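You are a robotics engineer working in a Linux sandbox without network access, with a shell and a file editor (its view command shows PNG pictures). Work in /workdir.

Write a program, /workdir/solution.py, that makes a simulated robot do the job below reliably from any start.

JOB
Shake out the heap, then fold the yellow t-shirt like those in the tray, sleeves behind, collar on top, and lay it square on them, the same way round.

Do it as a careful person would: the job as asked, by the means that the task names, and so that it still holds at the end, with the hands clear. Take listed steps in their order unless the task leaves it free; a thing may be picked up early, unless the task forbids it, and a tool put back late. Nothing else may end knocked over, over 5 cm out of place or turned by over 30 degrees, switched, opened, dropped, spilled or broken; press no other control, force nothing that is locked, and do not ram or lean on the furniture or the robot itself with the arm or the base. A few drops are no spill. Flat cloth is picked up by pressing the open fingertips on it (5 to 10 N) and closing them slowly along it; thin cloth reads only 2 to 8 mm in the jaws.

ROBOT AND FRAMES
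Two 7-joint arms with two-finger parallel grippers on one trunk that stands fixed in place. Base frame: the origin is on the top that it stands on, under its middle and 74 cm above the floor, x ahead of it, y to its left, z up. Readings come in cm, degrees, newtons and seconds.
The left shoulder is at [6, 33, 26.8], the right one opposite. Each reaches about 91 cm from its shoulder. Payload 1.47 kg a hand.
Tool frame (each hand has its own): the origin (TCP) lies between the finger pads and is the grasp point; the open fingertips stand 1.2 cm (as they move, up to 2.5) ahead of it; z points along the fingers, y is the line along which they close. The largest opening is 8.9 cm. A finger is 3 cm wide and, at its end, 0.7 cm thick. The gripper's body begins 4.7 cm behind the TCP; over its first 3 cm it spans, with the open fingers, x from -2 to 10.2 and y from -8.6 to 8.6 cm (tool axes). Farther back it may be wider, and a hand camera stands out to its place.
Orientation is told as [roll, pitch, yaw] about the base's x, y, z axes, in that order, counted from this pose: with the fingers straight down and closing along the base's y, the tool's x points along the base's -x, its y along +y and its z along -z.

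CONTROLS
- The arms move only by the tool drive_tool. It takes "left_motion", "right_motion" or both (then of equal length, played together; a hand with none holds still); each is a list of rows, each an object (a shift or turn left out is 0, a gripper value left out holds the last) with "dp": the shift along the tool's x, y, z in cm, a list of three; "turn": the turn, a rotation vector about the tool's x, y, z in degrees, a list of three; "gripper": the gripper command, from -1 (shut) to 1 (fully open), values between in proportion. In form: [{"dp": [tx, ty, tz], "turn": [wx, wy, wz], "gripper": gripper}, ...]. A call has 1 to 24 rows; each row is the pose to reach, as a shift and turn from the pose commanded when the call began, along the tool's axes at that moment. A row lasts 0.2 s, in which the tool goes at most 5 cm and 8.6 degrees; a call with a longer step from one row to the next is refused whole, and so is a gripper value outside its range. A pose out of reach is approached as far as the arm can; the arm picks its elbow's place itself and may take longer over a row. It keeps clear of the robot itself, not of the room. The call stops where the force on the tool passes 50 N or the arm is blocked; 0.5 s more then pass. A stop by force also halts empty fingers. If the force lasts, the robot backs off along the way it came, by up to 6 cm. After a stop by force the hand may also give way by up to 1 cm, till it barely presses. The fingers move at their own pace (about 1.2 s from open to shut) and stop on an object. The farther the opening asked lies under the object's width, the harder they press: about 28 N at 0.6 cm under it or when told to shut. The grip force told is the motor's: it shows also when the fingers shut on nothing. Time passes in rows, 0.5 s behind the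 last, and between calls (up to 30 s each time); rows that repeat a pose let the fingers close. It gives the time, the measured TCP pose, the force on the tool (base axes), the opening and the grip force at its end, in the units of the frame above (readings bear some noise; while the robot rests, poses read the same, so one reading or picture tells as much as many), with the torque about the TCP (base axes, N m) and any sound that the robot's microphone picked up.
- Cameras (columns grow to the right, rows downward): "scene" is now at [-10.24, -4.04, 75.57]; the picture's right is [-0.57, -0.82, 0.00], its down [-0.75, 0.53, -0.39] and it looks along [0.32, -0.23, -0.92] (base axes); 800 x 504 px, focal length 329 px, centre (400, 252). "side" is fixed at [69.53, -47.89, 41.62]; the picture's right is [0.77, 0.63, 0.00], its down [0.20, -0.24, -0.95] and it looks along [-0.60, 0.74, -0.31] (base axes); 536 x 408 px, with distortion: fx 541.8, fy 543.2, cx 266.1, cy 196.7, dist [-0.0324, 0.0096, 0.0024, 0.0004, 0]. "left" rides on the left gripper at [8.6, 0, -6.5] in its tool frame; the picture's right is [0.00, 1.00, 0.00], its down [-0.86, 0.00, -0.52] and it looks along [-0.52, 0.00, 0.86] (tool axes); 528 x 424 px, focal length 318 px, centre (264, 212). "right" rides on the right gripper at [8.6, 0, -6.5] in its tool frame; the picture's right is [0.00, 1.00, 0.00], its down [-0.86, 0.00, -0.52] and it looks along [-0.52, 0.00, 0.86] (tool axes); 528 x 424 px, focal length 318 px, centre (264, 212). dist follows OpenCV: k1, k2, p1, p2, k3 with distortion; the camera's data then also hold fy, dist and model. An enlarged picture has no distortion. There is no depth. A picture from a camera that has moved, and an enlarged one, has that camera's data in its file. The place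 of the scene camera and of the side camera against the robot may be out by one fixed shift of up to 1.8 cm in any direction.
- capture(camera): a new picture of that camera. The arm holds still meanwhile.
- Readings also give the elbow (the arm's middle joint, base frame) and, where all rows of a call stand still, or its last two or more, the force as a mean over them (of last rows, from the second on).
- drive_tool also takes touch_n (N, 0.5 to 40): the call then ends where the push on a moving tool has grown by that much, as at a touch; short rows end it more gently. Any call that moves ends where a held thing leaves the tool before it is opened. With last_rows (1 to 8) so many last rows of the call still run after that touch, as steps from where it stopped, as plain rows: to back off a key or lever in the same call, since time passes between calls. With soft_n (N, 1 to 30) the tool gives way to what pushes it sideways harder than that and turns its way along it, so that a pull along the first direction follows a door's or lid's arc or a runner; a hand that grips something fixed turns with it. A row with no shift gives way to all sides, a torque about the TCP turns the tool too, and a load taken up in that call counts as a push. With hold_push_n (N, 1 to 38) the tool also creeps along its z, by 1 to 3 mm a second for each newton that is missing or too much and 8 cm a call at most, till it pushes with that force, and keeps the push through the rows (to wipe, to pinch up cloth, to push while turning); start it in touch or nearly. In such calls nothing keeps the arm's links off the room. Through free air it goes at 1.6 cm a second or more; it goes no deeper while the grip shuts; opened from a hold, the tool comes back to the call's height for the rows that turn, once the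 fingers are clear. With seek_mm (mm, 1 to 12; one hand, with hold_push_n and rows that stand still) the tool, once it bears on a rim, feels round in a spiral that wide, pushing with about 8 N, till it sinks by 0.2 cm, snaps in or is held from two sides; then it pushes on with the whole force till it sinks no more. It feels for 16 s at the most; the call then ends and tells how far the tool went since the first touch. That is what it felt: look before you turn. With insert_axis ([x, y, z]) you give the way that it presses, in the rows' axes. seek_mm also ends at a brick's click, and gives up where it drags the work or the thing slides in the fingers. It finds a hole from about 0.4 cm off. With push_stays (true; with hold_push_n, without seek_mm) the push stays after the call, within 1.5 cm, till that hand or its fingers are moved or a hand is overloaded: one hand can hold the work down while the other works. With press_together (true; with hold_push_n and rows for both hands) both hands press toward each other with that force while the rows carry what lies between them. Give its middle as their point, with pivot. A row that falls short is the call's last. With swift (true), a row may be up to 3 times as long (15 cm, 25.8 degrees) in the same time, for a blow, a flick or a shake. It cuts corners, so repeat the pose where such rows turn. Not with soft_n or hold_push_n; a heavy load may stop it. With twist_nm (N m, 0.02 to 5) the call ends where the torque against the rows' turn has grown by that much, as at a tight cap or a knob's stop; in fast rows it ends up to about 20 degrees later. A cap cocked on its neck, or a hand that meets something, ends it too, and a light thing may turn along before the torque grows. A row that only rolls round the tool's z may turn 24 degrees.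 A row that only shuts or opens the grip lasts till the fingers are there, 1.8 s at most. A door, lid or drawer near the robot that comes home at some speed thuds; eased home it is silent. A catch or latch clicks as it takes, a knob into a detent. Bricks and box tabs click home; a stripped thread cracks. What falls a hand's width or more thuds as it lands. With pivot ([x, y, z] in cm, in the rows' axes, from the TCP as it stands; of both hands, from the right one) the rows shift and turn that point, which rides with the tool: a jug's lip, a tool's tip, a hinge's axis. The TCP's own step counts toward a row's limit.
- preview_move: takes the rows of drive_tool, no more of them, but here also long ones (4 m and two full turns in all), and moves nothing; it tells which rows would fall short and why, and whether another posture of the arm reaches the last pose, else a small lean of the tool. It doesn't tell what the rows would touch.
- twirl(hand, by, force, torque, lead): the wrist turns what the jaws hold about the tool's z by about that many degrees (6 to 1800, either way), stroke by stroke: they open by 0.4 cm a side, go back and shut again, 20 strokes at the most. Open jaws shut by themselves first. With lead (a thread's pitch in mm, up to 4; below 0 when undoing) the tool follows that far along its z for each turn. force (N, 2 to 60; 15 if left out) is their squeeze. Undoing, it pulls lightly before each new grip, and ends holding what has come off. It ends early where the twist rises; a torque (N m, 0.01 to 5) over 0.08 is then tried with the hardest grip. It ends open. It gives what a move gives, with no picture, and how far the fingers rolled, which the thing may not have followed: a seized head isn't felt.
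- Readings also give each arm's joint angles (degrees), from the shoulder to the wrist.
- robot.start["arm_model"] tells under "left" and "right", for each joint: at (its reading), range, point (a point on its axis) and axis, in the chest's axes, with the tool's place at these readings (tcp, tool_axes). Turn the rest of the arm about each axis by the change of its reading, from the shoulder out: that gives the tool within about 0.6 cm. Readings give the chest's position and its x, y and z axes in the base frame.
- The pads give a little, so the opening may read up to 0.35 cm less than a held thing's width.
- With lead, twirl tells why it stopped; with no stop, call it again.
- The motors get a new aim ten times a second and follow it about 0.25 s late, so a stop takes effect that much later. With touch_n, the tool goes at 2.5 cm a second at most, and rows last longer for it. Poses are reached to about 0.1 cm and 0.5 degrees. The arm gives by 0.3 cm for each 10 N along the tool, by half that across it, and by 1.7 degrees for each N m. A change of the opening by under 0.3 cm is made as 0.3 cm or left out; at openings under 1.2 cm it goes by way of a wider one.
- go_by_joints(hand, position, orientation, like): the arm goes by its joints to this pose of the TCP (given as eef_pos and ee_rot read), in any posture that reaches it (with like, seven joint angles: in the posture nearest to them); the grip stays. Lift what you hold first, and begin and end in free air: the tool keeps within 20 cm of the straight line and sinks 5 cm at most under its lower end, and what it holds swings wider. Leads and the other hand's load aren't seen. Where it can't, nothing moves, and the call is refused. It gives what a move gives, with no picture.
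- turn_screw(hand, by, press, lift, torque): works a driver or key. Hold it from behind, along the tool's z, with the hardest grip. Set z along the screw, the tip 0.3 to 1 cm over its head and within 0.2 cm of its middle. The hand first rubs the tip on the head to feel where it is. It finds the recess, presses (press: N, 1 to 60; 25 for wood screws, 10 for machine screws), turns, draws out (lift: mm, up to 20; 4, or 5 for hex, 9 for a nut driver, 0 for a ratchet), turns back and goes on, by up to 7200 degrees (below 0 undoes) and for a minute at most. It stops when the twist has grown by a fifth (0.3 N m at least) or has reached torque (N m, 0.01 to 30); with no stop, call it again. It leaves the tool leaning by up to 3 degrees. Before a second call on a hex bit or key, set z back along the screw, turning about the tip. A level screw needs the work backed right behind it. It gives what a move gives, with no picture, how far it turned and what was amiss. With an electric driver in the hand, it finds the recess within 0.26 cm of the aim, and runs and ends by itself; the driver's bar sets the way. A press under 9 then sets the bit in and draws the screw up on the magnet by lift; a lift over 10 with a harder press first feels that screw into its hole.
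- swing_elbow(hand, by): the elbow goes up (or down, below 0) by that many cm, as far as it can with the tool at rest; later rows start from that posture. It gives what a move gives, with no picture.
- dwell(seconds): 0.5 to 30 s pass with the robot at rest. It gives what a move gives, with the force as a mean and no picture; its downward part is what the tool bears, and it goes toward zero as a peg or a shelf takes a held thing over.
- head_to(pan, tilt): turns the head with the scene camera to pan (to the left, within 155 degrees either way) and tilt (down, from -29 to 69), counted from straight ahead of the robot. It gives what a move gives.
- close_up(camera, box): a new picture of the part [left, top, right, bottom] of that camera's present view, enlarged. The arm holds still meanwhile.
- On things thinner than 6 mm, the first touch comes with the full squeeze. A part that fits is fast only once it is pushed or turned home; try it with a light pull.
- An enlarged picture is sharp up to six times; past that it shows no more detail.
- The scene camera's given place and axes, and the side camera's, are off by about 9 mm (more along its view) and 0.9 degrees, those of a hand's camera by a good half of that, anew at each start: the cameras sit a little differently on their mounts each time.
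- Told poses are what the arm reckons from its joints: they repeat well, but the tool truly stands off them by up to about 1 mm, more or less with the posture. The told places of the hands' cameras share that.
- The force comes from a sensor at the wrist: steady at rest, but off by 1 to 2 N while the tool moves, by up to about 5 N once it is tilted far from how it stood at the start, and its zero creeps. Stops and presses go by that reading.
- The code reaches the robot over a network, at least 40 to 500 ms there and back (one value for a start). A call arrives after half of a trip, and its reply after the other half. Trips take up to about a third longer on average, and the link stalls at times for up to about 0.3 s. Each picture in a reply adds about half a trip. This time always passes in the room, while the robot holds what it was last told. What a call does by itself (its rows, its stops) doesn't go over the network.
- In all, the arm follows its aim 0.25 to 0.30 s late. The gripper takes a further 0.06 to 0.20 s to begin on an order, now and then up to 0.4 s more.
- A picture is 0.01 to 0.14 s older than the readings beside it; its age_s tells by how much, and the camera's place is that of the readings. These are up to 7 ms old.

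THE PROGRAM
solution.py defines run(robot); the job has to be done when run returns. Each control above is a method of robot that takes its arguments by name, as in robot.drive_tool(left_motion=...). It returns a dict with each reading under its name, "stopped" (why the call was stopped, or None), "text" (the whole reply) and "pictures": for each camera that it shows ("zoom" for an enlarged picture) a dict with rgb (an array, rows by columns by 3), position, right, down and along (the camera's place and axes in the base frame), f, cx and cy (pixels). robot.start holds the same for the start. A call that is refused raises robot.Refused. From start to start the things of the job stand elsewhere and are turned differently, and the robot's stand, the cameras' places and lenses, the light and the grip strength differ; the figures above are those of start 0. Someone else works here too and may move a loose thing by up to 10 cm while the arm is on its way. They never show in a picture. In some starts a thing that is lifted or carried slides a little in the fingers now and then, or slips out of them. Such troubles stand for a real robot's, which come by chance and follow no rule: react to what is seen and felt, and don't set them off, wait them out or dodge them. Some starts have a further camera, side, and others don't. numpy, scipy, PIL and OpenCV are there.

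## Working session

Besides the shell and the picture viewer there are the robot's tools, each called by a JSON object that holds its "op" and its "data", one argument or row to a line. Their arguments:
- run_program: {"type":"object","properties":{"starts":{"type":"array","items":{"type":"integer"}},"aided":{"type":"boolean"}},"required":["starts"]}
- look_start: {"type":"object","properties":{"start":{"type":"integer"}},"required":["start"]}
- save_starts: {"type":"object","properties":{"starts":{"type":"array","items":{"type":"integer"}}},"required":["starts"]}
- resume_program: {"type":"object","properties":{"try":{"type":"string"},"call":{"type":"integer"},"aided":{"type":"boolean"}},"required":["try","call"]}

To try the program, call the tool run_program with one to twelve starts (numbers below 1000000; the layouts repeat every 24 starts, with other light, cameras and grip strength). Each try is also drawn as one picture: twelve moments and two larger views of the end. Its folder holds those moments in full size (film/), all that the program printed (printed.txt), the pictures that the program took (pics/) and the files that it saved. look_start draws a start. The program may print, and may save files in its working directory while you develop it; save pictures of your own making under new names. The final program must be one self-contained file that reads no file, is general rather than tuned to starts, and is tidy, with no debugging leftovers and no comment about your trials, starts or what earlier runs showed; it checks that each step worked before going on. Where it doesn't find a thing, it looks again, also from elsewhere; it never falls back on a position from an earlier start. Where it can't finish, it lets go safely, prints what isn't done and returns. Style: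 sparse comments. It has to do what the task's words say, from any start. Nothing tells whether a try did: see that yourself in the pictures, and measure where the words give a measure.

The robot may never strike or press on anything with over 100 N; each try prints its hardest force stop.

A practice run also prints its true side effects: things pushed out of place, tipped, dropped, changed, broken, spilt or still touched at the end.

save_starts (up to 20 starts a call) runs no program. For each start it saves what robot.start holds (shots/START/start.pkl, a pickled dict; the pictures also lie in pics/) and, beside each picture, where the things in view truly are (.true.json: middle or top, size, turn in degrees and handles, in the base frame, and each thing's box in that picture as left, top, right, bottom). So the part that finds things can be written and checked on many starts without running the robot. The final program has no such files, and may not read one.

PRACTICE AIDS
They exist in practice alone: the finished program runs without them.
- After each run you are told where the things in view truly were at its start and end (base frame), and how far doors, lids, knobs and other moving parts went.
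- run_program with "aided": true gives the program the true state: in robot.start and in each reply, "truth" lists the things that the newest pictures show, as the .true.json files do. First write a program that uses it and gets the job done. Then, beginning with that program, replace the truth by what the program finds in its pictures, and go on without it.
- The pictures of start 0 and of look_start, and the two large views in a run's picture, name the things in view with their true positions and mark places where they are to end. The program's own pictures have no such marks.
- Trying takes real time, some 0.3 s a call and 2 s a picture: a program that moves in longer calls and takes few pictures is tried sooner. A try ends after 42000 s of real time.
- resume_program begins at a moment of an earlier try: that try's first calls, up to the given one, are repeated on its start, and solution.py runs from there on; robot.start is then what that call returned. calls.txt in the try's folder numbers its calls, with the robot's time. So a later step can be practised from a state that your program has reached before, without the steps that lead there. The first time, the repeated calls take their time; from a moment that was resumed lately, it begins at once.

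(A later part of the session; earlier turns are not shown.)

View /workdir/view/a.jpg

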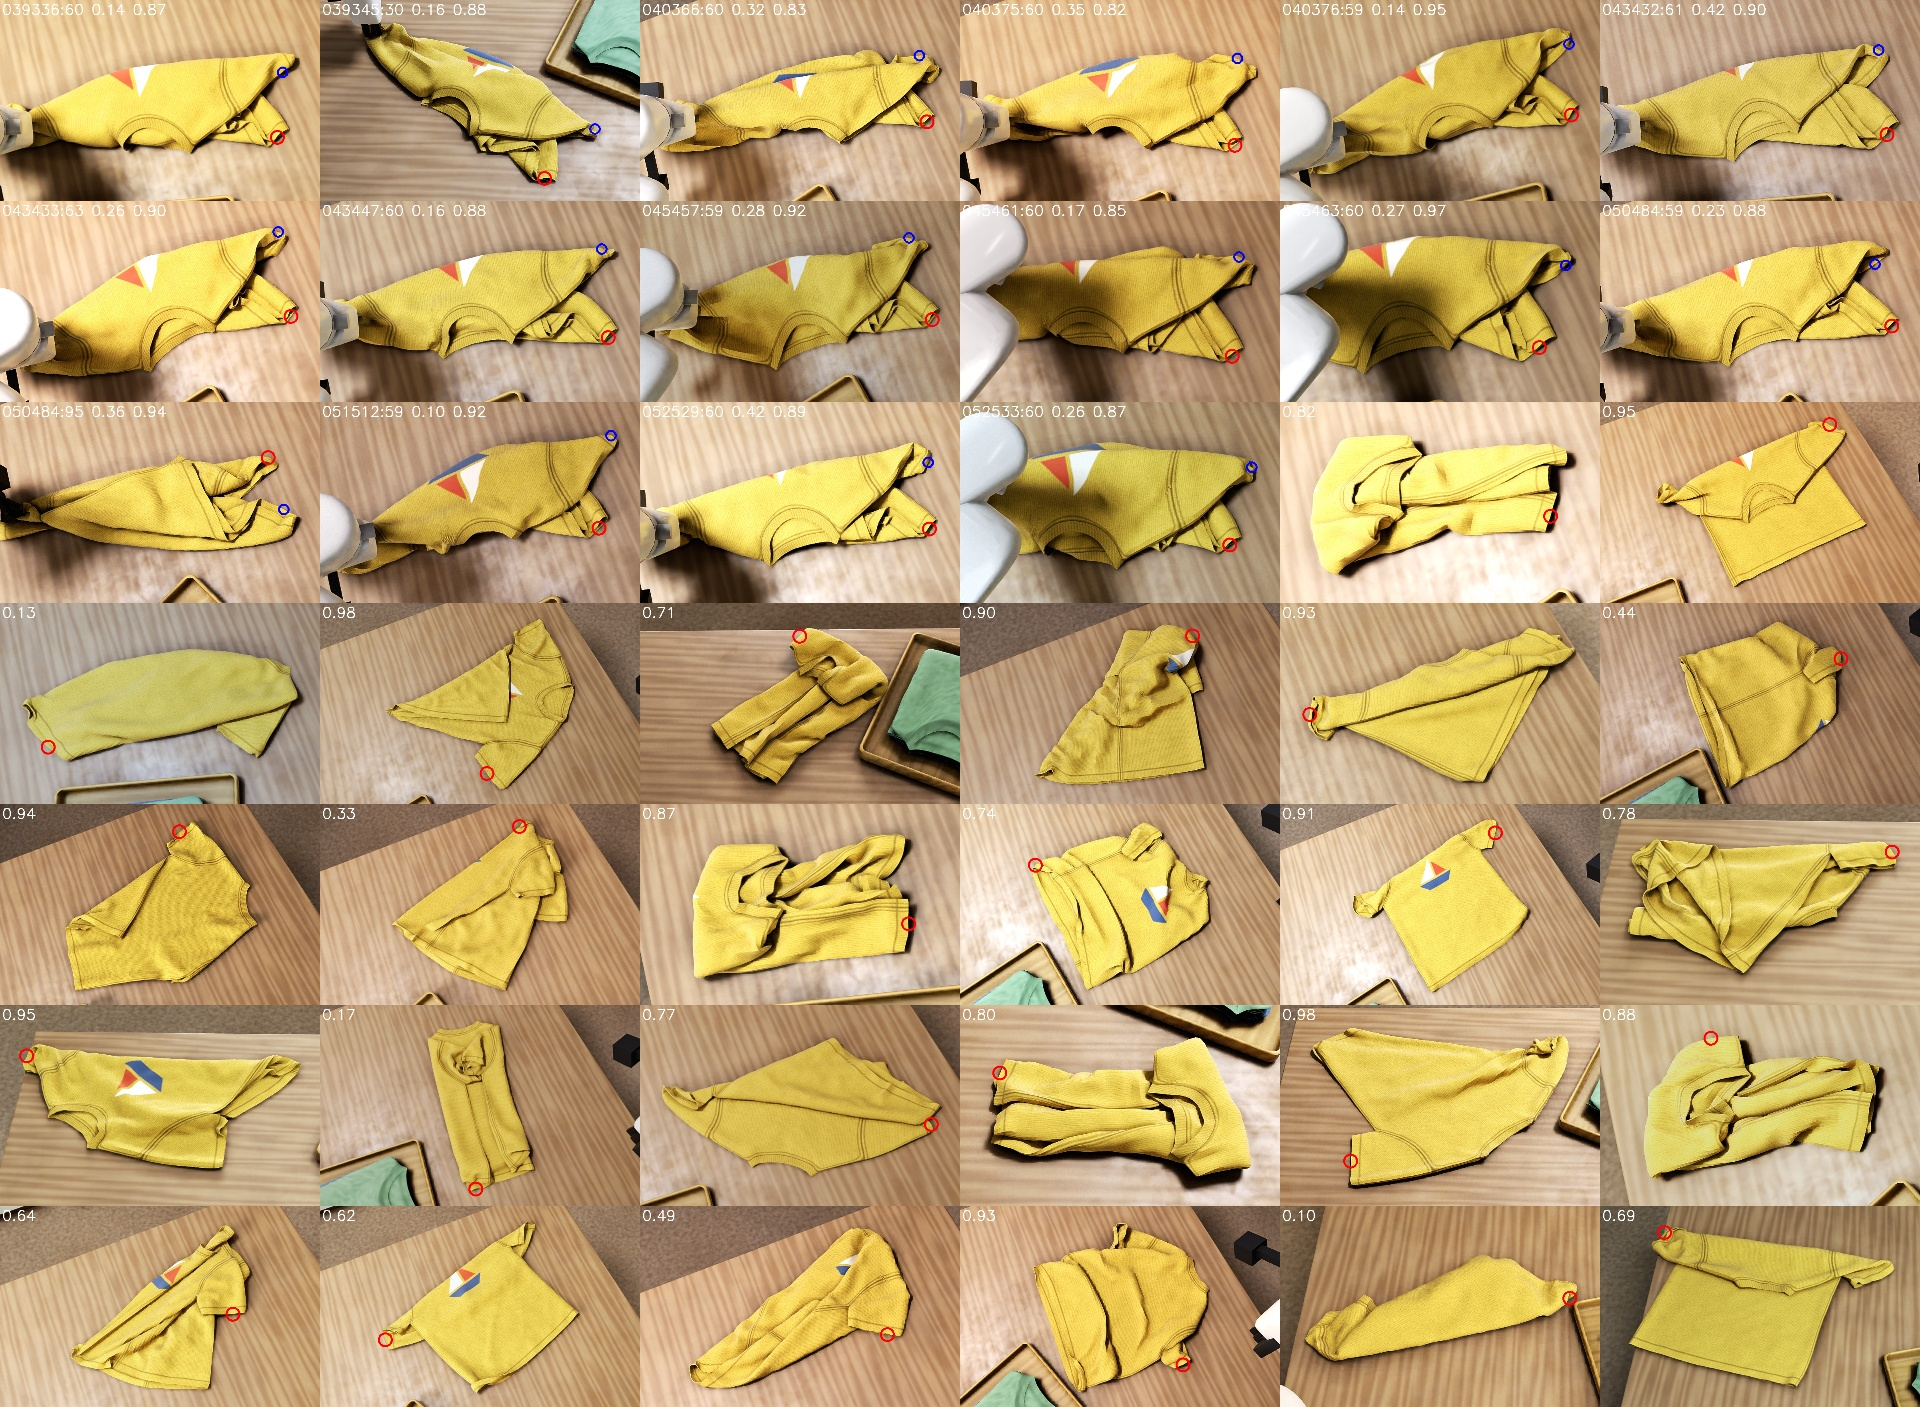

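```bash
cd /workdir && wc -l src/*.py && cat src/d_job.py
```

```text
  416 src/a_motion.py
  478 src/b_vision.py
  275 src/c_moves.py
  469 src/d_job.py
 1638 total
AIMS = [(0, 62), (155, 69), (-155, 69), (75, 66), (-75, 66)]
ROUNDS, HEM_HANGS = 4, 3
HALF_FOLD, ROUNDED_EDGES = 39.0, 1.0
HEM_ZONE, SLEEVE_ZONE = (0, 8), (24, 44)
HEM_CORNER, WAIST = 3.5, 12.5


def aims_at(xy):
    """The head's aims, the likeliest for this place first."""
    return sorted(AIMS[:3], key=lambda aim: abs(wrap(aim[0] - bearing(xy)))) + AIMS[3:]


class Job:
    """Each stage looks at the shirt, then either finds its goal reached or makes one move toward it."""

    def __init__(self, robot):
        self.arms = Arms(robot)
        self.head, self.hands = Head(self.arms), Handler(self.arms)
        self.behind, self.sighted = False, set()
        self.table = self.ground = self.spreading = self.folding = self.shirt = None
        self.hem_hangs, self.missed, self.watchful = 0, [], True
        globals()["FIX"] = lambda: (self.head.correction, self.head.gains)  # DEV

    def face(self, behind, hands=HANDS):
        """Takes the hands to the front or the back, where the camera is first matched to the fingertips."""
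        self.arms.park(behind, hands)
        if behind in self.sighted:
            return
        self.sighted.add(behind)
        for x, y in ((-30, 15), (-50, 9)) if behind else ((34, 26), (52, 9)):
            goals = {hand: pose((x, y * SIDE[hand]), 14, azimuth(hand, (x, y * SIDE[hand])), (0, 35 * SIDE[hand]))
                     for hand in hands}
            self.arms.follow(self.arms.route({hand: swing(hand, self.arms.tip(hand), goal, 3)
                                              for hand, goal in goals.items()}).stages[0], 6.0)
            self.head.look(*aims_at((x, y))[0])
            for hand in hands:
                self.head.sight_fingertips(hand)
        print("calib", np.round(self.head.correction, 3).tolist(), len(self.head.sightings), np.abs(self.head.misses(self.head.correction)).max())  # DEV
        self.arms.park(behind, hands)

    def find_pile(self, near):
        for aim in aims_at(near):
            rough = find_pile(self.head.look(*aim), PILE_TOP)
            if rough and self.head.shows(rough.outline.points):
                pile = find_pile(self.head.zoom(lifted(rough.outline.points, PILE_TOP), 6), PILE_TOP)
                if pile:
                    pile.size += ROUNDED_EDGES
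                    print("pile", pile.frame.origin, pile.frame.angle, pile.size)  # DEV
                    return pile
        raise GiveUp("the pile in the tray was not found")

    def survey(self):
        self.arms.park(False)
        self.head.look()
        self.head.balance_white()
        front = self.head.wide
        near = self.find_pile((1, 0)).frame.origin
        self.behind = bool(near[0] < 5)
        self.face(self.behind)
        self.table = Table(self.head.view(front), self.head.look(*AIMS[1]) if self.behind else None)
        self.plan(near)
        return True

    def plan(self, near):
        self.table.pile = self.find_pile(near)
        self.ground = Ground(self.table, self.behind)
        self.spreading, self.folding = self.ground.folding_places()
        print("table", self.table.front, self.table.back, self.table.left, self.table.right, "place", self.folding.origin, self.folding.angle)  # DEV

    def follow_tray(self):
        """Plans anew round the tray; if it stands where it stood, its colour is no guide in this light."""
        before = self.table.pile.frame.origin
        self.arms.park(self.behind)
        with contextlib.suppress(GiveUp):
            self.plan(before)
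        self.watchful = length(self.table.pile.frame.origin - before) > 1

    def see(self, z=0.6, near=None):
        for aim in aims_at(self.spreading.origin if near is None else near):
            rough = find_shirt(self.head.look(*aim), self.table, z)
            if rough and self.head.shows(rough.points):
                view = self.head.zoom(lifted(rough.points, z), 4)
                print("SEE")  # DEV
                return Sight(view, find_shirt(view, self.table, z) or rough)
        raise GiveUp("the yellow shirt was not found on the table")

    def take(self, sight, *moves, margin=-4):
        def confirm():
            view = self.head.look(*self.head.aim)
            if self.watchful and self.table.pile_has_moved(view):
                raise TrayMoved("the tray has been moved")
            if sight.has_moved(view, self.table):
                self.missed.clear()
                raise Setback("the shirt has been moved")
        free = [move for move in moves if all(map(self.table.admits, move.grips.values()))]
        return self.hands.take(free, margin, confirm)

    def best_cuff(self, sight, hand, scores):
        """The best of the outline's scores among the points that suit the hand, and the grip there."""
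        points = sight.outline.points
        fingers = points + np.multiply.outer((-2.5, 2.5), sight.outline.outward(1.5))
        open_ground = (self.table.clear(fingers).min(0) > 2) & (self.table.inside(points) > 1)
        radius = length(points - SHOULDER[hand][:2])
        in_reach = np.interp(radius, (16, 23, 69, 80), (0.01, 1, 1, 0.01))
        scores = (scores + 1e-4) * open_ground * in_reach
        for by, point in self.missed:
            scores *= np.interp(length(points - point), (4, 6), (0.4, 1)) if by == hand else 1
        if not open_ground.any():
            raise Spoilt("no edge of the shirt lies free")
        print("cuff", hand, scores.max(), sight.edge(scores.argmax()))  # DEV
        return scores.max(), Grip(*sight.edge(scores.argmax()))

    def first_cuff(self, sight, hand, hem):
        """If the hem tells the sleeves apart, each hand takes the one with which the shirt ends face down."""
        chances = sight.sure_cuffs()
        if hem:
            u, v = hem.local(sight.outline.points).T
            own = (u * self.ground.sides[hand] * (-1 if sight.face_up() else 1) > 16.5) & (v > 20)
            chances = np.where(own, 0.6 + chances / 3 + sight.cuffs() / 10, chances / 2)
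        return self.best_cuff(sight, hand, chances)

    def draw_out(self, sight, hem):
        """Lifts the shirt and lays it out on the working side; gives the hand that holds it and if that has a cuff."""
        lead, other = self.ground.sides
        hand = other if self.first_cuff(sight, other, hem)[0] > 1.3 * self.first_cuff(sight, lead, hem)[0] else lead
        if (sight.outline.centre[0] < -3) != self.behind:
            self.face(not self.behind, [hand])
            sight = self.see(near=sight.outline.centre)
        chance, grip = self.first_cuff(sight, hand, hem)
        self.missed.append((hand, grip.point))
        lift, lay = self.take(sight, dragging(hand, grip, self.ground.dragging_line(hand)))
        self.hands.carry(lift, 7.0)
        self.missed.clear()
        self.hands.carry(lay, 5.0)
        return hand, chance > 0.55

    def stretch_and_shake(self):
        """Shakes the shirt out between both hands and lays it down."""
        def hanger(limit=99.0, slack=0.0):
            points = {hand: self.arms.tip(hand)[XY] for hand in self.ground.sides}
            width = min(length(np.subtract(*points.values())) - slack, limit)
            return Hanger(points, width, 30, self.spreading.moved(35))

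        loose = hanger(limit=39)
        self.hands.carry(*self.hands.ways(loose.lift(-17)), 6.0)
        self.hands.carry(*self.hands.ways(hanger().ways([(loose.goal.moved(-17), loose.height, 54)])), touch_n=3.5)
        taut = hanger(slack=2.5)
        print("span", taut.width + 2.5)  # DEV
        shake, lay = self.hands.ways(taut.shake(-17), taut.lay(-1))
        self.hands.carry(shake, 13.0)
        self.hands.carry(lay, 5.0)

    def far_cuff(self, sight, held):
        """Scores for a trailing shirt: unless it is plain to see, its cuff is at the far end, on the print's side."""
        points, chest = sight.outline.points, sight.chest_print()
        far = length(points - held)
        weights = np.interp(far.max() - far, (2.5, 7, 20), (1, 0.15, 0.01))
        if len(chest) > 1:
            line = Frame(held, bearing(sight.outline.centre - held))
            side = np.clip(line.local(chest.mean(0))[0] / 3, -1, 1)
            weights *= np.interp(side * line.local(points)[:, 0], (-5, -1), (0.2, 1))
        sure = sight.sure_cuffs()
        return np.maximum((sight.cuffs() + 0.01) * weights, sure * (sure > 0.93) * (far > 22))

    def hang_by_cuffs(self, sight, hem):
        """Ends with the hem in view. If some other part was taken instead, a cuff comes to lie free."""
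        first, has_cuff = self.draw_out(sight, hem)
        second = OTHER[first]
        wipes = {hand: 5 * side * self.spreading.u for hand, side in self.ground.sides.items()}
        if not has_cuff:
            self.missed += [(hand, self.arms.tip(first)[XY]) for hand in HANDS]
            return self.hands.release({first: wipes[first]}, 3.2)
        sight = self.see()
        _, grip = self.best_cuff(sight, second, self.far_cuff(sight, self.arms.tip(first)[XY]))
        for _ in range(2):
            self.take(sight, Move({second: grip}))
            self.stretch_and_shake()
            held = [self.arms.tip(hand)[XY] for hand in (first, second)]
            self.hands.release({second: wipes[second]}, 3.2)
            self.arms.park(self.behind, [second])
            sight = self.see()
            distances = [length(sight.outline.points - point) for point in held]
            score, grip = self.best_cuff(sight, second, sight.cuffs() * (distances[0] > 25) * (distances[1] > 12))
            if sight.hem_side() or score < 0.6:
                break
        self.hands.release({first: wipes[first]}, 3.2)

    def hang_by_hem(self, sight, hem, ends):
        """Shakes the shirt out by its hem and lays it face down."""
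        def corner(end, side):
            choices = [Grip(sight.edge_near(end - inset * side * hem.u)[0], -hem.v) for inset in (2.4, 4, 6)]
            return max(choices, key=self.table.admits)

        grips = [corner(end, side) for end, side in zip(ends, (-1, 1))]
        held = dict(zip(self.ground.sides, grips[::-1] if sight.face_up() else grips))
        points = {hand: grip.point for hand, grip in held.items()}
        hanger = Hanger(points, length(np.subtract(*points.values())) + 0.6, 42, self.spreading.moved(1.5))
        if abs(wrap(hanger.frame.angle - self.ground.angle)) > 110:
            raise OutOfReach("the hands would have to cross")
        lift, shake, lay = self.take(sight, Move(held, hanger.lift(20), hanger.shake(20), hanger.lay(1)))
        self.shirt, self.hem_hangs = None, self.hem_hangs + 1
        self.hands.carry(lift, 6.0)
        self.hands.carry(shake, 13.0)
        self.hands.carry(lay)
        self.hands.release({hand: -2.5 * self.spreading.v for hand in HANDS})
        self.shirt = self.spreading

    def lies_flat(self, sight):
        frame = sight.fit(self.shirt, BODY)
        misfit, shoulders = sight.misfit(frame, BODY), [sight.extent(frame, side, 34, 40) for side in (-1, 1)]
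        print("flat", frame.origin, frame.angle, misfit.mean(), misfit.max(), shoulders, sight.face_up())  # DEV
        if misfit.mean() < 1.5:
            self.shirt = frame
        return (misfit.mean() < 0.6 and misfit.max() < 3 and min(shoulders) > 15.8 and not sight.face_up()
                and length(frame.place(BODY) - self.spreading.place(BODY)).max() < 7)

    def shake_out(self):
        sight = self.see()
        if self.hem_hangs and self.shirt and self.lies_flat(sight):
            return True
        hem = sight.hem(self.shirt)
        print("hem", hem and hem[1].tolist(), sight.face_up())  # DEV
        if hem and self.hem_hangs < HEM_HANGS:
            with contextlib.suppress(OutOfReach):
                return self.hang_by_hem(sight, *hem)
        self.shirt, self.hem_hangs = None, 0
        return self.hang_by_cuffs(sight, hem and hem[0])

    def crease(self):
        return self.table.pile.size[0] / 2 - 0.1

    def follow_shirt(self, sight):
        """Refits the shirt's frame to those of its edges that are not folded in."""
        model = [BODY[np.abs(BODY[:, 0]) < self.crease() - 1]]
        model += [BODY[side * BODY[:, 0] > 15] for side in (-1, 1)
                  if min(sight.extent(self.shirt, side, low, low + 7) for low in (0, 15)) > 14]
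        self.shirt = sight.fit(self.shirt, np.vstack(model), 3.0)
        misfit = sight.misfit(self.shirt, model[0])
        print("fit", self.shirt.origin, self.shirt.angle, misfit.mean(), misfit.max(), np.array([[sight.extent(self.shirt, s, *b) for b in ((0, 5), (10, 20), (24, 32), (32, 44))] for s in (-1, 1)]).round(1).tolist())  # DEV
        if misfit.mean() > 1.0:
            raise Spoilt("the shirt has lost its shape")

    def seam_grip(self, sight, side, v):
        """The grip on the side seam at this height, if it still lies out there."""
        u = sight.extent(self.shirt, side, v - 1, v + 1)
        return Grip(self.shirt.place((side * u, v)), side * self.shirt.u, 1.9) if u > self.crease() + 4 else None

    def sleeve_grip(self, sight, side):
        """The grip on the sleeve, if it still lies out; a seam that is folded in has drawn it toward the hem."""
        u, v = sight.outermost(self.shirt, side, *SLEEVE_ZONE)
        if u < self.crease() + 3:
            return None
        if u > 16.4:
            v = np.clip(v - 2, 31 if self.seam_grip(sight, side, WAIST) else 27.5, 33.5)
        edge, normal = sight.edge_near(self.shirt.place((side * u, v)))
        return Grip(edge, normal + 0.5 * side * self.shirt.u, 1.6)

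    def fold_side(self, sight, side, sleeve):
        """Folds with both hands if they reach, else with the nearer one: first the seam, next time the sleeve."""
        def arcs(shirt, points, raised=0.7):
            ways = {}
            for hand, point in points.items():
                u, v = shirt.local(point) * (side, 1)
                droop, slack, rise = (35, 1.2, 1.5) if len(points) == 1 else (46, 0.9, 0)
                if v > SLEEVE_ZONE[0]:
                    (u, v), overlap, height = sleeve_laid_out((u, v), droop), -slack, 2.5
                else:
                    v, overlap, height = v + rise, 1.6, 1.9
                end = shirt.place((side * (2 * self.crease() - overlap - raised / 10 - u), v))
                ways[hand] = fold_arc(point, end, height, raised)
            return ways

        def move(held):
            if not draw:
                return Move(held, arcs(shirt, {hand: grip.point for hand, grip in held.items()}))
            ways = {hand: drawing(grip.point, draw * side * shirt.u + along * shirt.v) for hand, grip in held.items()}
            ends = {hand: way[-1][XY] for hand, way in ways.items()}
            return Move(held, ways, arcs(shirt.moved(0, side * draw), ends, DRAW_HEIGHT))

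        shirt, corner, stages = self.shirt, self.seam_grip(sight, side, HEM_CORNER), None
        draw, along = shirt.local(self.folding.origin) * (side, 1)
        draw, along = min(draw, DRAW + 2) * (draw > 4), np.clip(along + 1.5, -2, 2)
        if corner:
            with contextlib.suppress(OutOfReach):
                stages = self.take(sight, *(move({hand: sleeve, OTHER[hand]: corner}) for hand in HANDS),
                                   margin=-2 if draw else 1.5)
        if not stages:
            draw, grip = 0, self.seam_grip(sight, side, WAIST) or sleeve
            stages = self.take(sight, *(move({hand: grip}) for hand in HANDS))
        print("side", side, list(stages[0]), draw, shirt.local(self.arms.tip(list(stages[0])[0])[XY]), shirt.local(at_tips(list(stages[-1].values())[0][-1])[XY]))  # DEV
        self.shirt = shirt.moved(0, side * draw)
        self.hands.carry(stages[0])
        if draw:
            trailing_edges = shirt.local(sight.outline.points[::4])
            trailing_edges = trailing_edges[np.abs(side * trailing_edges[:, 0] + 6) < 11]
            seen = self.see().fit(self.shirt, trailing_edges, 3.0)
            if length(seen.place(BODY) - self.shirt.place(BODY)).max() < 7:
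                self.shirt = seen
            print("drawn", shirt.local(seen.origin), seen.angle - shirt.angle, seen is self.shirt)  # DEV
            points = {hand: self.arms.tip(hand)[XY] for hand in HANDS}
            self.hands.carry(*self.hands.ways(arcs(self.shirt, points, DRAW_HEIGHT)))
        self.hands.release({hand: -3.5 * side * shirt.u for hand in stages[0]})

    def fold_corner(self, sight, side):
        """Folds in a corner of the hem that did not follow the sleeve."""
        shirt = self.shirt
        u, v = sight.outermost(shirt, side, *HEM_ZONE)
        grip = Grip(*sight.edge_near(shirt.place((side * u, v + 2.5))), 1.9)
        grip.opening += 1
        arc = fold_arc(grip.point, shirt.place((side * (2 * self.crease() - 16), 3.2)), 1.9,
                       turn=wrap(bearing(side * shirt.u) - bearing(grip.normal)))
        ways, = self.take(sight, *(Move({hand: grip}, {hand: arc}) for hand in HANDS))
        print("corner", side, u, v, list(ways))  # DEV
        self.hands.carry(ways)
        self.hands.release({hand: -3.5 * side * shirt.u for hand in ways})

    def fold_sides(self):
        sight = self.see()
        self.follow_shirt(sight)
        first = int(np.sign(self.spreading.local(self.folding.origin)[0]))
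        for side in (first, -first):
            sleeve = self.sleeve_grip(sight, side)
            if sleeve:
                return self.fold_side(sight, side, sleeve)
            corner, flank = (sight.extent(self.shirt, side, *zone) - self.crease() for zone in (HEM_ZONE, (8, 11)))
            if corner > np.clip(flank + 0.8, -0.5, 1.2):
                return self.fold_corner(sight, side)
        return True

    def fold_in_half(self):
        sight = self.see(1.2)
        if Packet(sight.outline, self.shirt.angle).is_like(self.table.pile):
            return True
        self.follow_shirt(sight)
        shirt, grips = self.shirt, {}
        for hand, side in self.ground.sides.items():
            edge = sight.extent(shirt, side, 1, 6)
            u = side * np.clip(6.2, edge - 2.6, edge - 1.5)
            hem = -sight.extent(Frame(shirt.origin, shirt.angle - 90), 1, u - 0.7, u + 0.7)
            grips[hand] = Grip(shirt.place((u, np.clip(hem - 0.2, -1, 4))), -shirt.v, 2.6, 8)
        shoulders = [side * sight.extent(shirt, side, 30, 42) for side in (-1, 1)]
        apart = length(np.subtract(*(grip.point for grip in grips.values())))
        apart = np.clip(np.ptp(shoulders) - 5.2, apart - 1.5, apart)
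        goal = shirt.moved(2.6 + HALF_FOLD, np.mean(shoulders))
        arcs = {hand: fold_arc(grips[hand].point, goal.place((side * apart / 2, 0)), 3)
                for hand, side in self.ground.sides.items()}
        self.hands.carry(*self.take(sight, Move(grips, arcs)))
        self.hands.release({hand: 2.5 * shirt.v for hand in grips})

    def stack(self):
        """Takes the packet at its fold and lays it over onto the pile, which brings the collar on top."""
        pile = self.table.pile = self.find_pile(self.table.pile.frame.origin)
        sight = self.see(1.2)
        packet = Packet(sight.outline, self.shirt.angle)
        if not packet.is_like(pile):
            raise Spoilt("the folded shirt has come apart")
        fold = packet.frame.moved(-packet.size[1] / 2)
        grips = {hand: Grip(fold.place((side * (sight.extent(fold, side, 1, 6) - 2.4), 0)), -fold.v, 4, 8, 0.9)
                 for hand, side in self.ground.sides.items()}
        points = {hand: grip.point for hand, grip in grips.items()}
        goal = Frame(pile.frame.place((0, 4.1 - pile.size[1] / 2)), pile.frame.angle + 180)
        hanger = Hanger(points, length(np.subtract(*points.values())), 20.5, goal)
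        peel, lay = self.take(sight, Move(grips, hanger.peel(-hanger.drop), hanger.lay(-1, PILE_TOP + 2.1)))
        lay = {hand: [unwound(at, pile.frame.v) for at in way] for hand, way in lay.items()}
        print("stack end", [w[-1] for w in lay.values()])  # DEV
        if min(self.arms.width(hand) for hand in HANDS) < 0.5:
            self.hands.release({hand: -2 * fold.v for hand in HANDS}, 3.2)
            raise Setback("not all layers are in the fingers")
        try:
            self.hands.carry(peel)
            self.hands.carry(lay, 2.5)
            self.hands.release({hand: 3 * goal.v for hand in grips})
        except Setback as setback:
            print(f"Letting go early: {setback}.")
            self.let_go()
        return True

    def pat_down(self):
        pile = self.table.pile
        self.arms.park(self.behind)
        for place in ((0, 1), (-4.5, -8), (4.5, -8)):
            with contextlib.suppress(OutOfReach):
                self.hands.pat(pile.frame.place(place), pile.frame.angle, PILE_TOP)
        self.arms.park(self.behind)
        return True

    def inspect(self):
        pile = self.table.pile
        laid = self.see(PILE_TOP + 2, pile.frame.origin).on_pile(pile)
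        local = pile.frame.local(laid.outline.points)
        edges = np.array([-local.min(0), local.max(0)]) - pile.size / 2
        print("edges", edges.ravel(), laid.frame.angle - pile.frame.angle, laid.size, laid.fill)  # DEV
        skew = abs(wrap(laid.frame.angle - pile.frame.angle))
        print("collar", laid.collar_offset())  # DEV
        if max(np.abs(edges).max(), laid.collar_offset()) > TOLERANCE or skew > 9 or not laid.is_like(pile):
            raise Spoilt("the shirt does not lie square on the pile")
        return True

    def clear_pile(self):
        """Takes the shirt back to the table if it lies on the pile, pinching it well away from the tray's rim."""
        pile = self.table.pile
        outline = self.see(PILE_TOP + 2, pile.frame.origin).outline
        spots = pile.frame.place(grid((-4, 5), (-6, 7), 2.0).reshape(-1, 2))
        depths = -outline.outside(spots)
        if depths.max() < 1.5:
            return True
        grip = Grip(spots[depths.argmax()] + 2 * pile.frame.v, pile.frame.v, 3.5, 0, PILE_TOP + 1.5)
        lift, lay = self.hands.take([dragging(hand, grip, self.ground.dragging_line(hand)) for hand in HANDS], -4)
        self.hands.carry(lift, 7.0)
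        self.hands.carry(lay, 5.0)
        self.hands.release({hand: (0, 0) for hand in lay}, 3.2)

    def let_go(self):
        """Lays down whatever hangs from the hands, then opens and lifts them."""
        hanging = [hand for hand in self.ground.sides if self.hands.holds(hand) and self.arms.tip(hand)[Z] > 10][:1] \
            if self.ground else []
        for hand in sorted(HANDS, key=lambda hand: hand in hanging):
            with contextlib.suppress(Setback):
                if hand in hanging:
                    tip, line = self.arms.tip(hand), self.ground.dragging_line(hand)
                    turn = azimuth(hand, line.place((0, DIAGONAL / 2))) - tip[HEADING]
                    self.arms.park(self.behind, [OTHER[hand]])
                    for ways in self.hands.ways(*trailing(hand, pose(tip, tip[Z], 0), line, turn)):
                        self.arms.follow(ways, 6.0)
            with contextlib.suppress(Setback):
                if self.hands.holds(hand) or self.arms.tip(hand)[Z] < 10:
                    self.hands.release({hand: (0, 0)})

    def complete(self, stage, moves):
        for _ in range(moves + 1):
            print("STAGE", stage.__name__)  # DEV
            try:
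                if stage():
                    return
            except Setback as setback:
                print(f"Trying again: {setback}.")
                self.let_go()
                if isinstance(setback, TrayMoved):
                    self.follow_tray()
            self.arms.park(self.behind)
            checkpoint(self, stage)  # DEV
        raise Spoilt("a step failed again and again")

    def work(self):
        self.complete(self.survey, 2)
        stages = [(self.clear_pile, 3), (self.shake_out, 18), (self.fold_sides, 7), (self.fold_in_half, 3),
                  (self.stack, 3), (self.pat_down, 1), (self.inspect, 0)]
        for first in [1] + [0] * (ROUNDS - 1):
            try:
                for stage, moves in stages[first:]:
                    if skip(stage): continue  # DEV
                    self.complete(stage, moves)
                return
            except Spoilt as spoilt:
                print(f"Starting over: {spoilt}.")
                restart(self)  # DEV
                self.hem_hangs = 0
        raise GiveUp("the shirt would not fold neatly")


def run(robot):
    job = Job(robot)
    try:
        job.work()
        print("The shirt is folded and lies on the pile.")
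    except (GiveUp, Spoilt, robot.Refused) as reason:
        job.let_go()
        job.arms.park(job.behind)
        print(f"The shirt is not neatly folded on the pile: {reason}.")
```

```bash
cd /workdir && cat src/c_moves.py
```

```text
class Grip:
    """A pinch at the cloth's edge: one finger stays on the cloth, the other sweeps the edge in."""

    def __init__(self, edge, normal, depth=2.1, lean=4.0, z=0.7):
        self.normal, self.lean, self.z = unit(normal), lean, z
        self.point = np.asarray(edge) - depth * self.normal
        self.opening = depth + 2.2

    def headings(self, hand):
        middle = azimuth(hand, self.point)
        turns = wrap(bearing(self.normal) + np.array([90, -90]) - middle)
        return middle + turns[np.abs(turns) < 168]

    def descent(self, heading):
        xy = self.point + self.normal * self.opening / 2
        return [pose(xy, self.z + height, heading, self.lean * self.normal, self.opening) for height in (11, 3.5, 1, 0)]


class Move:
    """Grips, and stages of fingertip poses to follow from them, whose headings count from the grips'."""

    def __init__(self, grips, *stages):
        self.grips, self.stages = grips, stages

    def routes(self, starts):
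        def posture(hand, heading):
            start, descent = at_tips(starts[hand]), self.grips[hand].descent(heading)
            onward = [altered(tip, heading=tip[HEADING] + heading) for stage in self.stages for tip in stage[hand]]
            return Posture(hand, [start] + swing(hand, start, descent[0]) + descent[1:] + onward)

        counts = [6, 1, 2] + [len(next(iter(stage.values()))) for stage in self.stages]
        choices = [[posture(hand, heading) for heading in grip.headings(hand)] for hand, grip in self.grips.items()]
        return [Route(starts, dict(zip(self.grips, postures)), counts) for postures in itertools.product(*choices)]


def fold_arc(start, end, height, raised=0.7, turn=0.0):
    """The way of an edge, held at the height raised, that is folded over from start to end."""
    shares = np.linspace(0, 1, 9)[1:]
    rise = 0.37 * length(end - start) * np.abs(np.sin(np.pi * shares)) ** 0.9 * (1 - 0.3 * shares)
    heights = np.maximum(0.7 + shares * (height - 0.7) + rise, raised + shares * (height - raised))
    return [pose(start + share * (end - start), z, min(2 * share, 1) * turn) for share, z in zip(shares, heights)]


def drawing(start, shift):
    """Draws the cloth along by its edge, which is held higher than the tray's rim."""
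    return [pose(start + share * shift, z, 0) for share, z in ((0.15, 2.5), (0.5, DRAW_HEIGHT), (1, DRAW_HEIGHT))]


# Distance from the end and height, as shares of the hanging length, that lay cloth down without a ruck.
LAYING = np.array([(1, 1.02), (0.78, 0.82), (0.52, 0.55), (0.28, 0.28), (0.1, 0.09), (0, 0)])
SHAKING = np.array([(8, -3), (8, -3), (-4, 1), (-4, 1)] * 2 + [(0, 0)] * 2)
DIAGONAL, DRAG, DRAW, DRAW_HEIGHT = 48, 6, 9, 5


def trailing(hand, start, line, turn):
    """One hand lifts the shirt clear from its start, then lays it out along the line's v."""
    rise = [altered(start, z=z) for z in (max(start[Z], 35), DIAGONAL + 11)]
    lay = [pose(line.place((0, DRAG + along)), 3 + up, turn) for along, up in LAYING * DIAGONAL]
    return ({hand: [start] + rise + swing(hand, rise[-1], altered(lay[0], z=DIAGONAL + 8))},
            {hand: lay + [pose(line.origin, 1.5, turn)]})


def unwound(at, trail):
    """Shifts a pose along the trailing cloth by the length that its lean winds round the fingertips."""
    return altered(at, xy=at[XY] + 1.15 * np.radians(at[LEAN] @ trail) * trail)


def dragging(hand, grip, line):
    """Laying the shirt against the way that the gripped edge faced turns it over."""
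    swung = azimuth(hand, line.place((0, DIAGONAL))) - azimuth(hand, grip.point)
    turn = swung + np.clip(wrap(line.angle - bearing(grip.normal) - swung), -100, 100)
    return Move({hand: grip}, *trailing(hand, pose(grip.point - 2 * grip.normal, 14, 0), line, turn))


class Hanger:
    """Two hands, the first on the side of -u, that hold cloth which hangs down from them by drop."""

    def __init__(self, points, width, drop, goal):
        self.sides = dict(zip(points, (-1, 1)))
        self.width, self.drop, self.goal, self.height = width, drop, goal, drop + 8
        self.spread = length(np.subtract(*points.values()))
        frame = between(*points.values())
        self.frame = Frame(frame.origin, goal.angle + wrap(frame.angle - goal.angle))

    def ways(self, stations):
        """Each station is a frame, a height and the hands' distance."""
        return {hand: [pose(frame.place((side * width / 2, 0)), z, frame.angle - self.frame.angle)
                       for frame, z, width in stations] for hand, side in self.sides.items()}

    def lift(self, along):
        return self.ways([(self.frame.toward(self.goal.moved(along), far), high * self.height,
                           self.spread + far * (self.width - self.spread))
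                          for far, high in ((0.08, 0.2), (0.25, 0.5), (0.5, 0.8), (0.75, 0.95), (1, 1))])

    def peel(self, along):
        """Up and over the cloth, then round to the goal."""
        up = [(self.frame.moved(far * self.drop), high * self.height, self.width)
              for far, high in ((0.05, 0.14), (0.28, 0.38), (0.6, 0.68), (0.7, 1))]
        return self.ways(up + [(up[-1][0].toward(self.goal.moved(along), share), self.height + 1, self.width)
                               for share in (0.25, 0.5, 0.75, 1)])

    def shake(self, along):
        return self.ways([(self.goal.moved(along + far), self.height + up, self.width) for far, up in SHAKING])

    def lay(self, trail, z=1.0):
        """Down to the goal, with the cloth trailing along its v, or against it if trail is -1."""
        return self.ways([(self.goal.moved(trail * far), z + up, self.width) for far, up in LAYING * self.drop])


class Ground:
    """Finds where on the table the shirt has room and the hands can work upright."""

    def __init__(self, table, behind):
        self.table = table
        self.angle = 180 if behind else 0
        self.sides = dict(zip(HANDS[::-1] if behind else HANDS, (-1, 1)))
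        self.frame = Frame((0, 0), self.angle)
        points = self.frame.place(grid((-48, 49), (0, 91), 3.0))
        self.leans = {}
        for hand in HANDS:
            tips = np.zeros(points.shape[:2] + (len(LEANS), 7))
            tips[..., XY], tips[..., LEAN] = points[:, :, None], LEANS
            tips[..., HEADING] = azimuth(hand, points)[..., None]
            room = arm_room(hand, at_tips(tips.reshape(-1, 7), -1))[1].reshape(tips.shape[:-1])
            self.leans[hand] = np.min(length(LEANS) + 6 * np.maximum(3 - room, 0), -1)

    def effort(self, hand, xy):
        cells = (self.frame.local(np.atleast_2d(xy)) + (48, 0)).T / 3
        return (ndimage.map_coordinates(self.leans[hand], cells, order=1, cval=200) / 15) ** 2

    def crowding(self, xy):
        return np.sum(np.maximum([1 - self.table.inside(xy).min(), 1.5 - self.table.clear(xy).min()], 0) ** 2)

    def folding_places(self):
        """The frames where the shirt is spread, hem toward the robot, and where its first fold draws it to."""
        near = -int(np.sign(self.frame.local(self.table.pile.frame.origin)[0]) < 0) or 1
        crossing = next(hand for hand, side in self.sides.items() if side == near)
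        spread = np.vstack([BODY[::2], (22, 27), (-22, 27), (22, 36), (-22, 36)])
        drawn = np.c_[near * np.minimum(near * spread[:, 0], 13.5), spread[:, 1]]

        def twist(frame, hand, side):
            """Near its shoulder a hand on the hem has to turn its camera away from the other hand."""
            point = frame.place((7 * side, 0))
            turn = wrap(frame.angle - azimuth(hand, point)) - 90 * side
            return (max(abs(turn) - 148, 0) / 5) ** 2 * (length(point - SHOULDER[hand][:2]) < 40)

        def cost(frame):
            before = frame.moved(0, -near * DRAW)
            return (self.crowding(before.place(spread)) + self.crowding(frame.place(drawn))
                    + ((frame.angle - self.angle) / 30) ** 2 + (self.frame.local(frame.origin)[0] / 30) ** 2
                    + min(self.effort(crossing, frame.place((-16 * near, 3)))[0], 4)
                    + sum(self.effort(hand, frame.place(np.array([(8, -3), (7, 37)]) * (side, 1))).sum()
                          + self.effort(hand, before.place((side * 13.5, 0)))[0] + twist(frame, hand, side)
                          for hand, side in self.sides.items()))

        origins = self.frame.place(grid((-18, 19), (15, 31), 1.5)).reshape(-1, 2)
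        best = min((Frame(origin, self.angle + turn) for origin in origins for turn in range(-24, 25, 6)), key=cost)
        return best.moved(0, -near * DRAW), best

    def dragging_line(self, hand):
        """The frame where this hand ends with the shirt trailing along v, toward the other hand."""
        footprint = np.vstack([grid((-10, 11), (12, 58), 5.0).reshape(-1, 2), (-4, -2), (4, -2)])

        def cost(line):
            return (self.crowding(line.place(footprint))
                    + self.effort(hand, line.place([(0, 0), (0, DIAGONAL + DRAG)])).sum() / 2
                    + self.effort(OTHER[hand], line.place([(-7, 45), (7, 45)])).sum()
                    + (length(self.frame.local(line.place((0, 24))) - (0, 40)) / 20) ** 2)

        middles = self.frame.place(grid((-18, 19), (30, 60), 3.0)).reshape(-1, 2)
        return min((Frame(middle, self.angle + self.sides[hand] * turn).moved(-24)
                    for middle in middles for turn in range(60, 136, 10)), key=cost)


class Handler:
    """Takes hold of cloth, moves it and lets it go."""

    def __init__(self, arms):
        self.arms = arms
        self.failed = []

    def holds(self, hand):
        return self.arms.opening[hand] < 1 and self.arms.width(hand) > 0.055

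    def check(self, hands):
        if not all(self.holds(hand) and self.arms.width(hand) < 2.2 for hand in hands):
            raise Setback("the cloth is not in the fingers")

    def choose(self, moves, margin):
        """The easiest of the moves that the arms can do with the fingers upright enough to pinch."""
        plans = [(move, route) for move in moves for route in move.routes(self.arms.poses()) if route.margin > margin]
        plans.sort(key=lambda plan: plan[1].cost + 30 * sum(map(plan[1].resembles, self.failed)))
        for move, route in plans[:5]:
            route = self.arms.vetted(route)
            if route and not any(posture.unfit[posture.chain].any() for posture in route.postures.values()):
                print("take margin", route.margin, {h[0]: w[-1] for h, w in route.stages[2].items()})  # DEV
                return move, route
        raise OutOfReach("the cloth is out of reach")

    def take(self, moves, margin, confirm=lambda: None):
        """Pinches the cloth, if confirm finds it still in place, and gives the ways of the move's stages."""
        move, route = self.choose(moves, margin)
        self.failed.append(route)
        self.arms.follow(route.stages[0], 8.0)
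        for hand in move.grips:
            self.arms.spare_mast(hand)
        confirm()
        self.arms.follow(route.stages[1], 8.0)
        confirm()
        self.arms.follow(route.stages[2], touch_n=12)
        if any(self.arms.tip(hand)[Z] > grip.z + 1.5 for hand, grip in move.grips.items()):
            raise Setback("the fingers met something above the cloth")
        closing = {}
        for hand, grip in move.grips.items():
            at = self.arms.at(hand)
            shut = at_tips(altered(at_tips(at), xy=grip.point, opening=0), -1)
            closing[hand] = [at + share * (altered(shut, z=at[Z]) - at) for share in np.r_[0, np.linspace(0, 1, 7)]]
        try:
            self.arms.follow(closing, hold_push_n=6)
        except Setback:
            self.arms.follow({hand: way[-1:] for hand, way in closing.items()})
        self.check(closing)
        self.failed.clear()
        print("widths", [self.arms.width(h) for h in closing])  # DEV
        return route.stages[3:]

    def carry(self, ways, step=4.0, **options):
        self.arms.follow(ways, step, **options)
        self.check(ways)

    def ways(self, *stages):
        """The ways for stages of fingertip poses whose headings count from the present ones."""
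        def posture(hand):
            start = self.arms.tip(hand)
            onward = [altered(tip, heading=tip[HEADING] + start[HEADING]) for stage in stages for tip in stage[hand]]
            return Posture(hand, [start] + onward)

        postures = {hand: posture(hand) for hand in stages[0]}
        route = Route(self.arms.poses(), postures, [len(next(iter(stage.values()))) for stage in stages])
        return (self.arms.vetted(route) or route).stages

    def release(self, wipes, play=1.9):
        """Opens the fingers by the play and strokes the pinched edge out along the given shifts."""
        tips = {}
        for hand, wipe in wipes.items():
            tip, opening = self.arms.tip(hand), self.arms.width(hand) + play
            hooked = max(-tip[LEAN] @ unit(wipe), 0) / 30
            tips[hand] = [pose(tip[XY] + far * np.asarray(wipe), tip[Z] + up + min(up, 1) * hooked, 0, opening=opening)
                          for far, up in ((0, 0.3), (0, 0.6), (0.6 - 0.15 * hooked, 1), (1, 3.3), (1, 11))]
        self.arms.follow(*self.ways(tips))

    def reach(self, tips, hands=HANDS):
        """Takes the hand that follows the fingertip poses best, either way round, to the first; gives the rest."""
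        def route(hand, turn):
            way = [altered(tip, heading=tip[HEADING] + turn) for tip in tips]
            posture = Posture(hand, [self.arms.tip(hand)] + swing(hand, self.arms.tip(hand), way[0]) + way[1:])
            return Route(self.arms.poses(), {hand: posture}, [6, len(tips) - 1])

        routes = [route(hand, turn) for hand in hands for turn in range(-540, 541, 180)
                  if abs(tips[0][HEADING] + turn - azimuth(hand, tips[0])) < 160]
        best = self.arms.vetted(min(routes, key=lambda route: route.cost))
        if best is None or best.margin < 0:
            raise OutOfReach("the cloth is out of reach")
        self.arms.follow(best.stages[0], 7.0)
        return best.stages[1]

    def pat(self, xy, heading, z):
        """Presses the cloth lightly down with the open fingertips."""
        way = self.reach([pose(xy, z + height, heading, opening=5) for height in (12, 5.5, 0.3)])
        (hand, (above, down)), = way.items()
        self.arms.follow({hand: [above]})
        self.arms.follow({hand: [down]}, touch_n=3)
        self.arms.follow({hand: [altered(above, z=above[Z] + 4)]})
```

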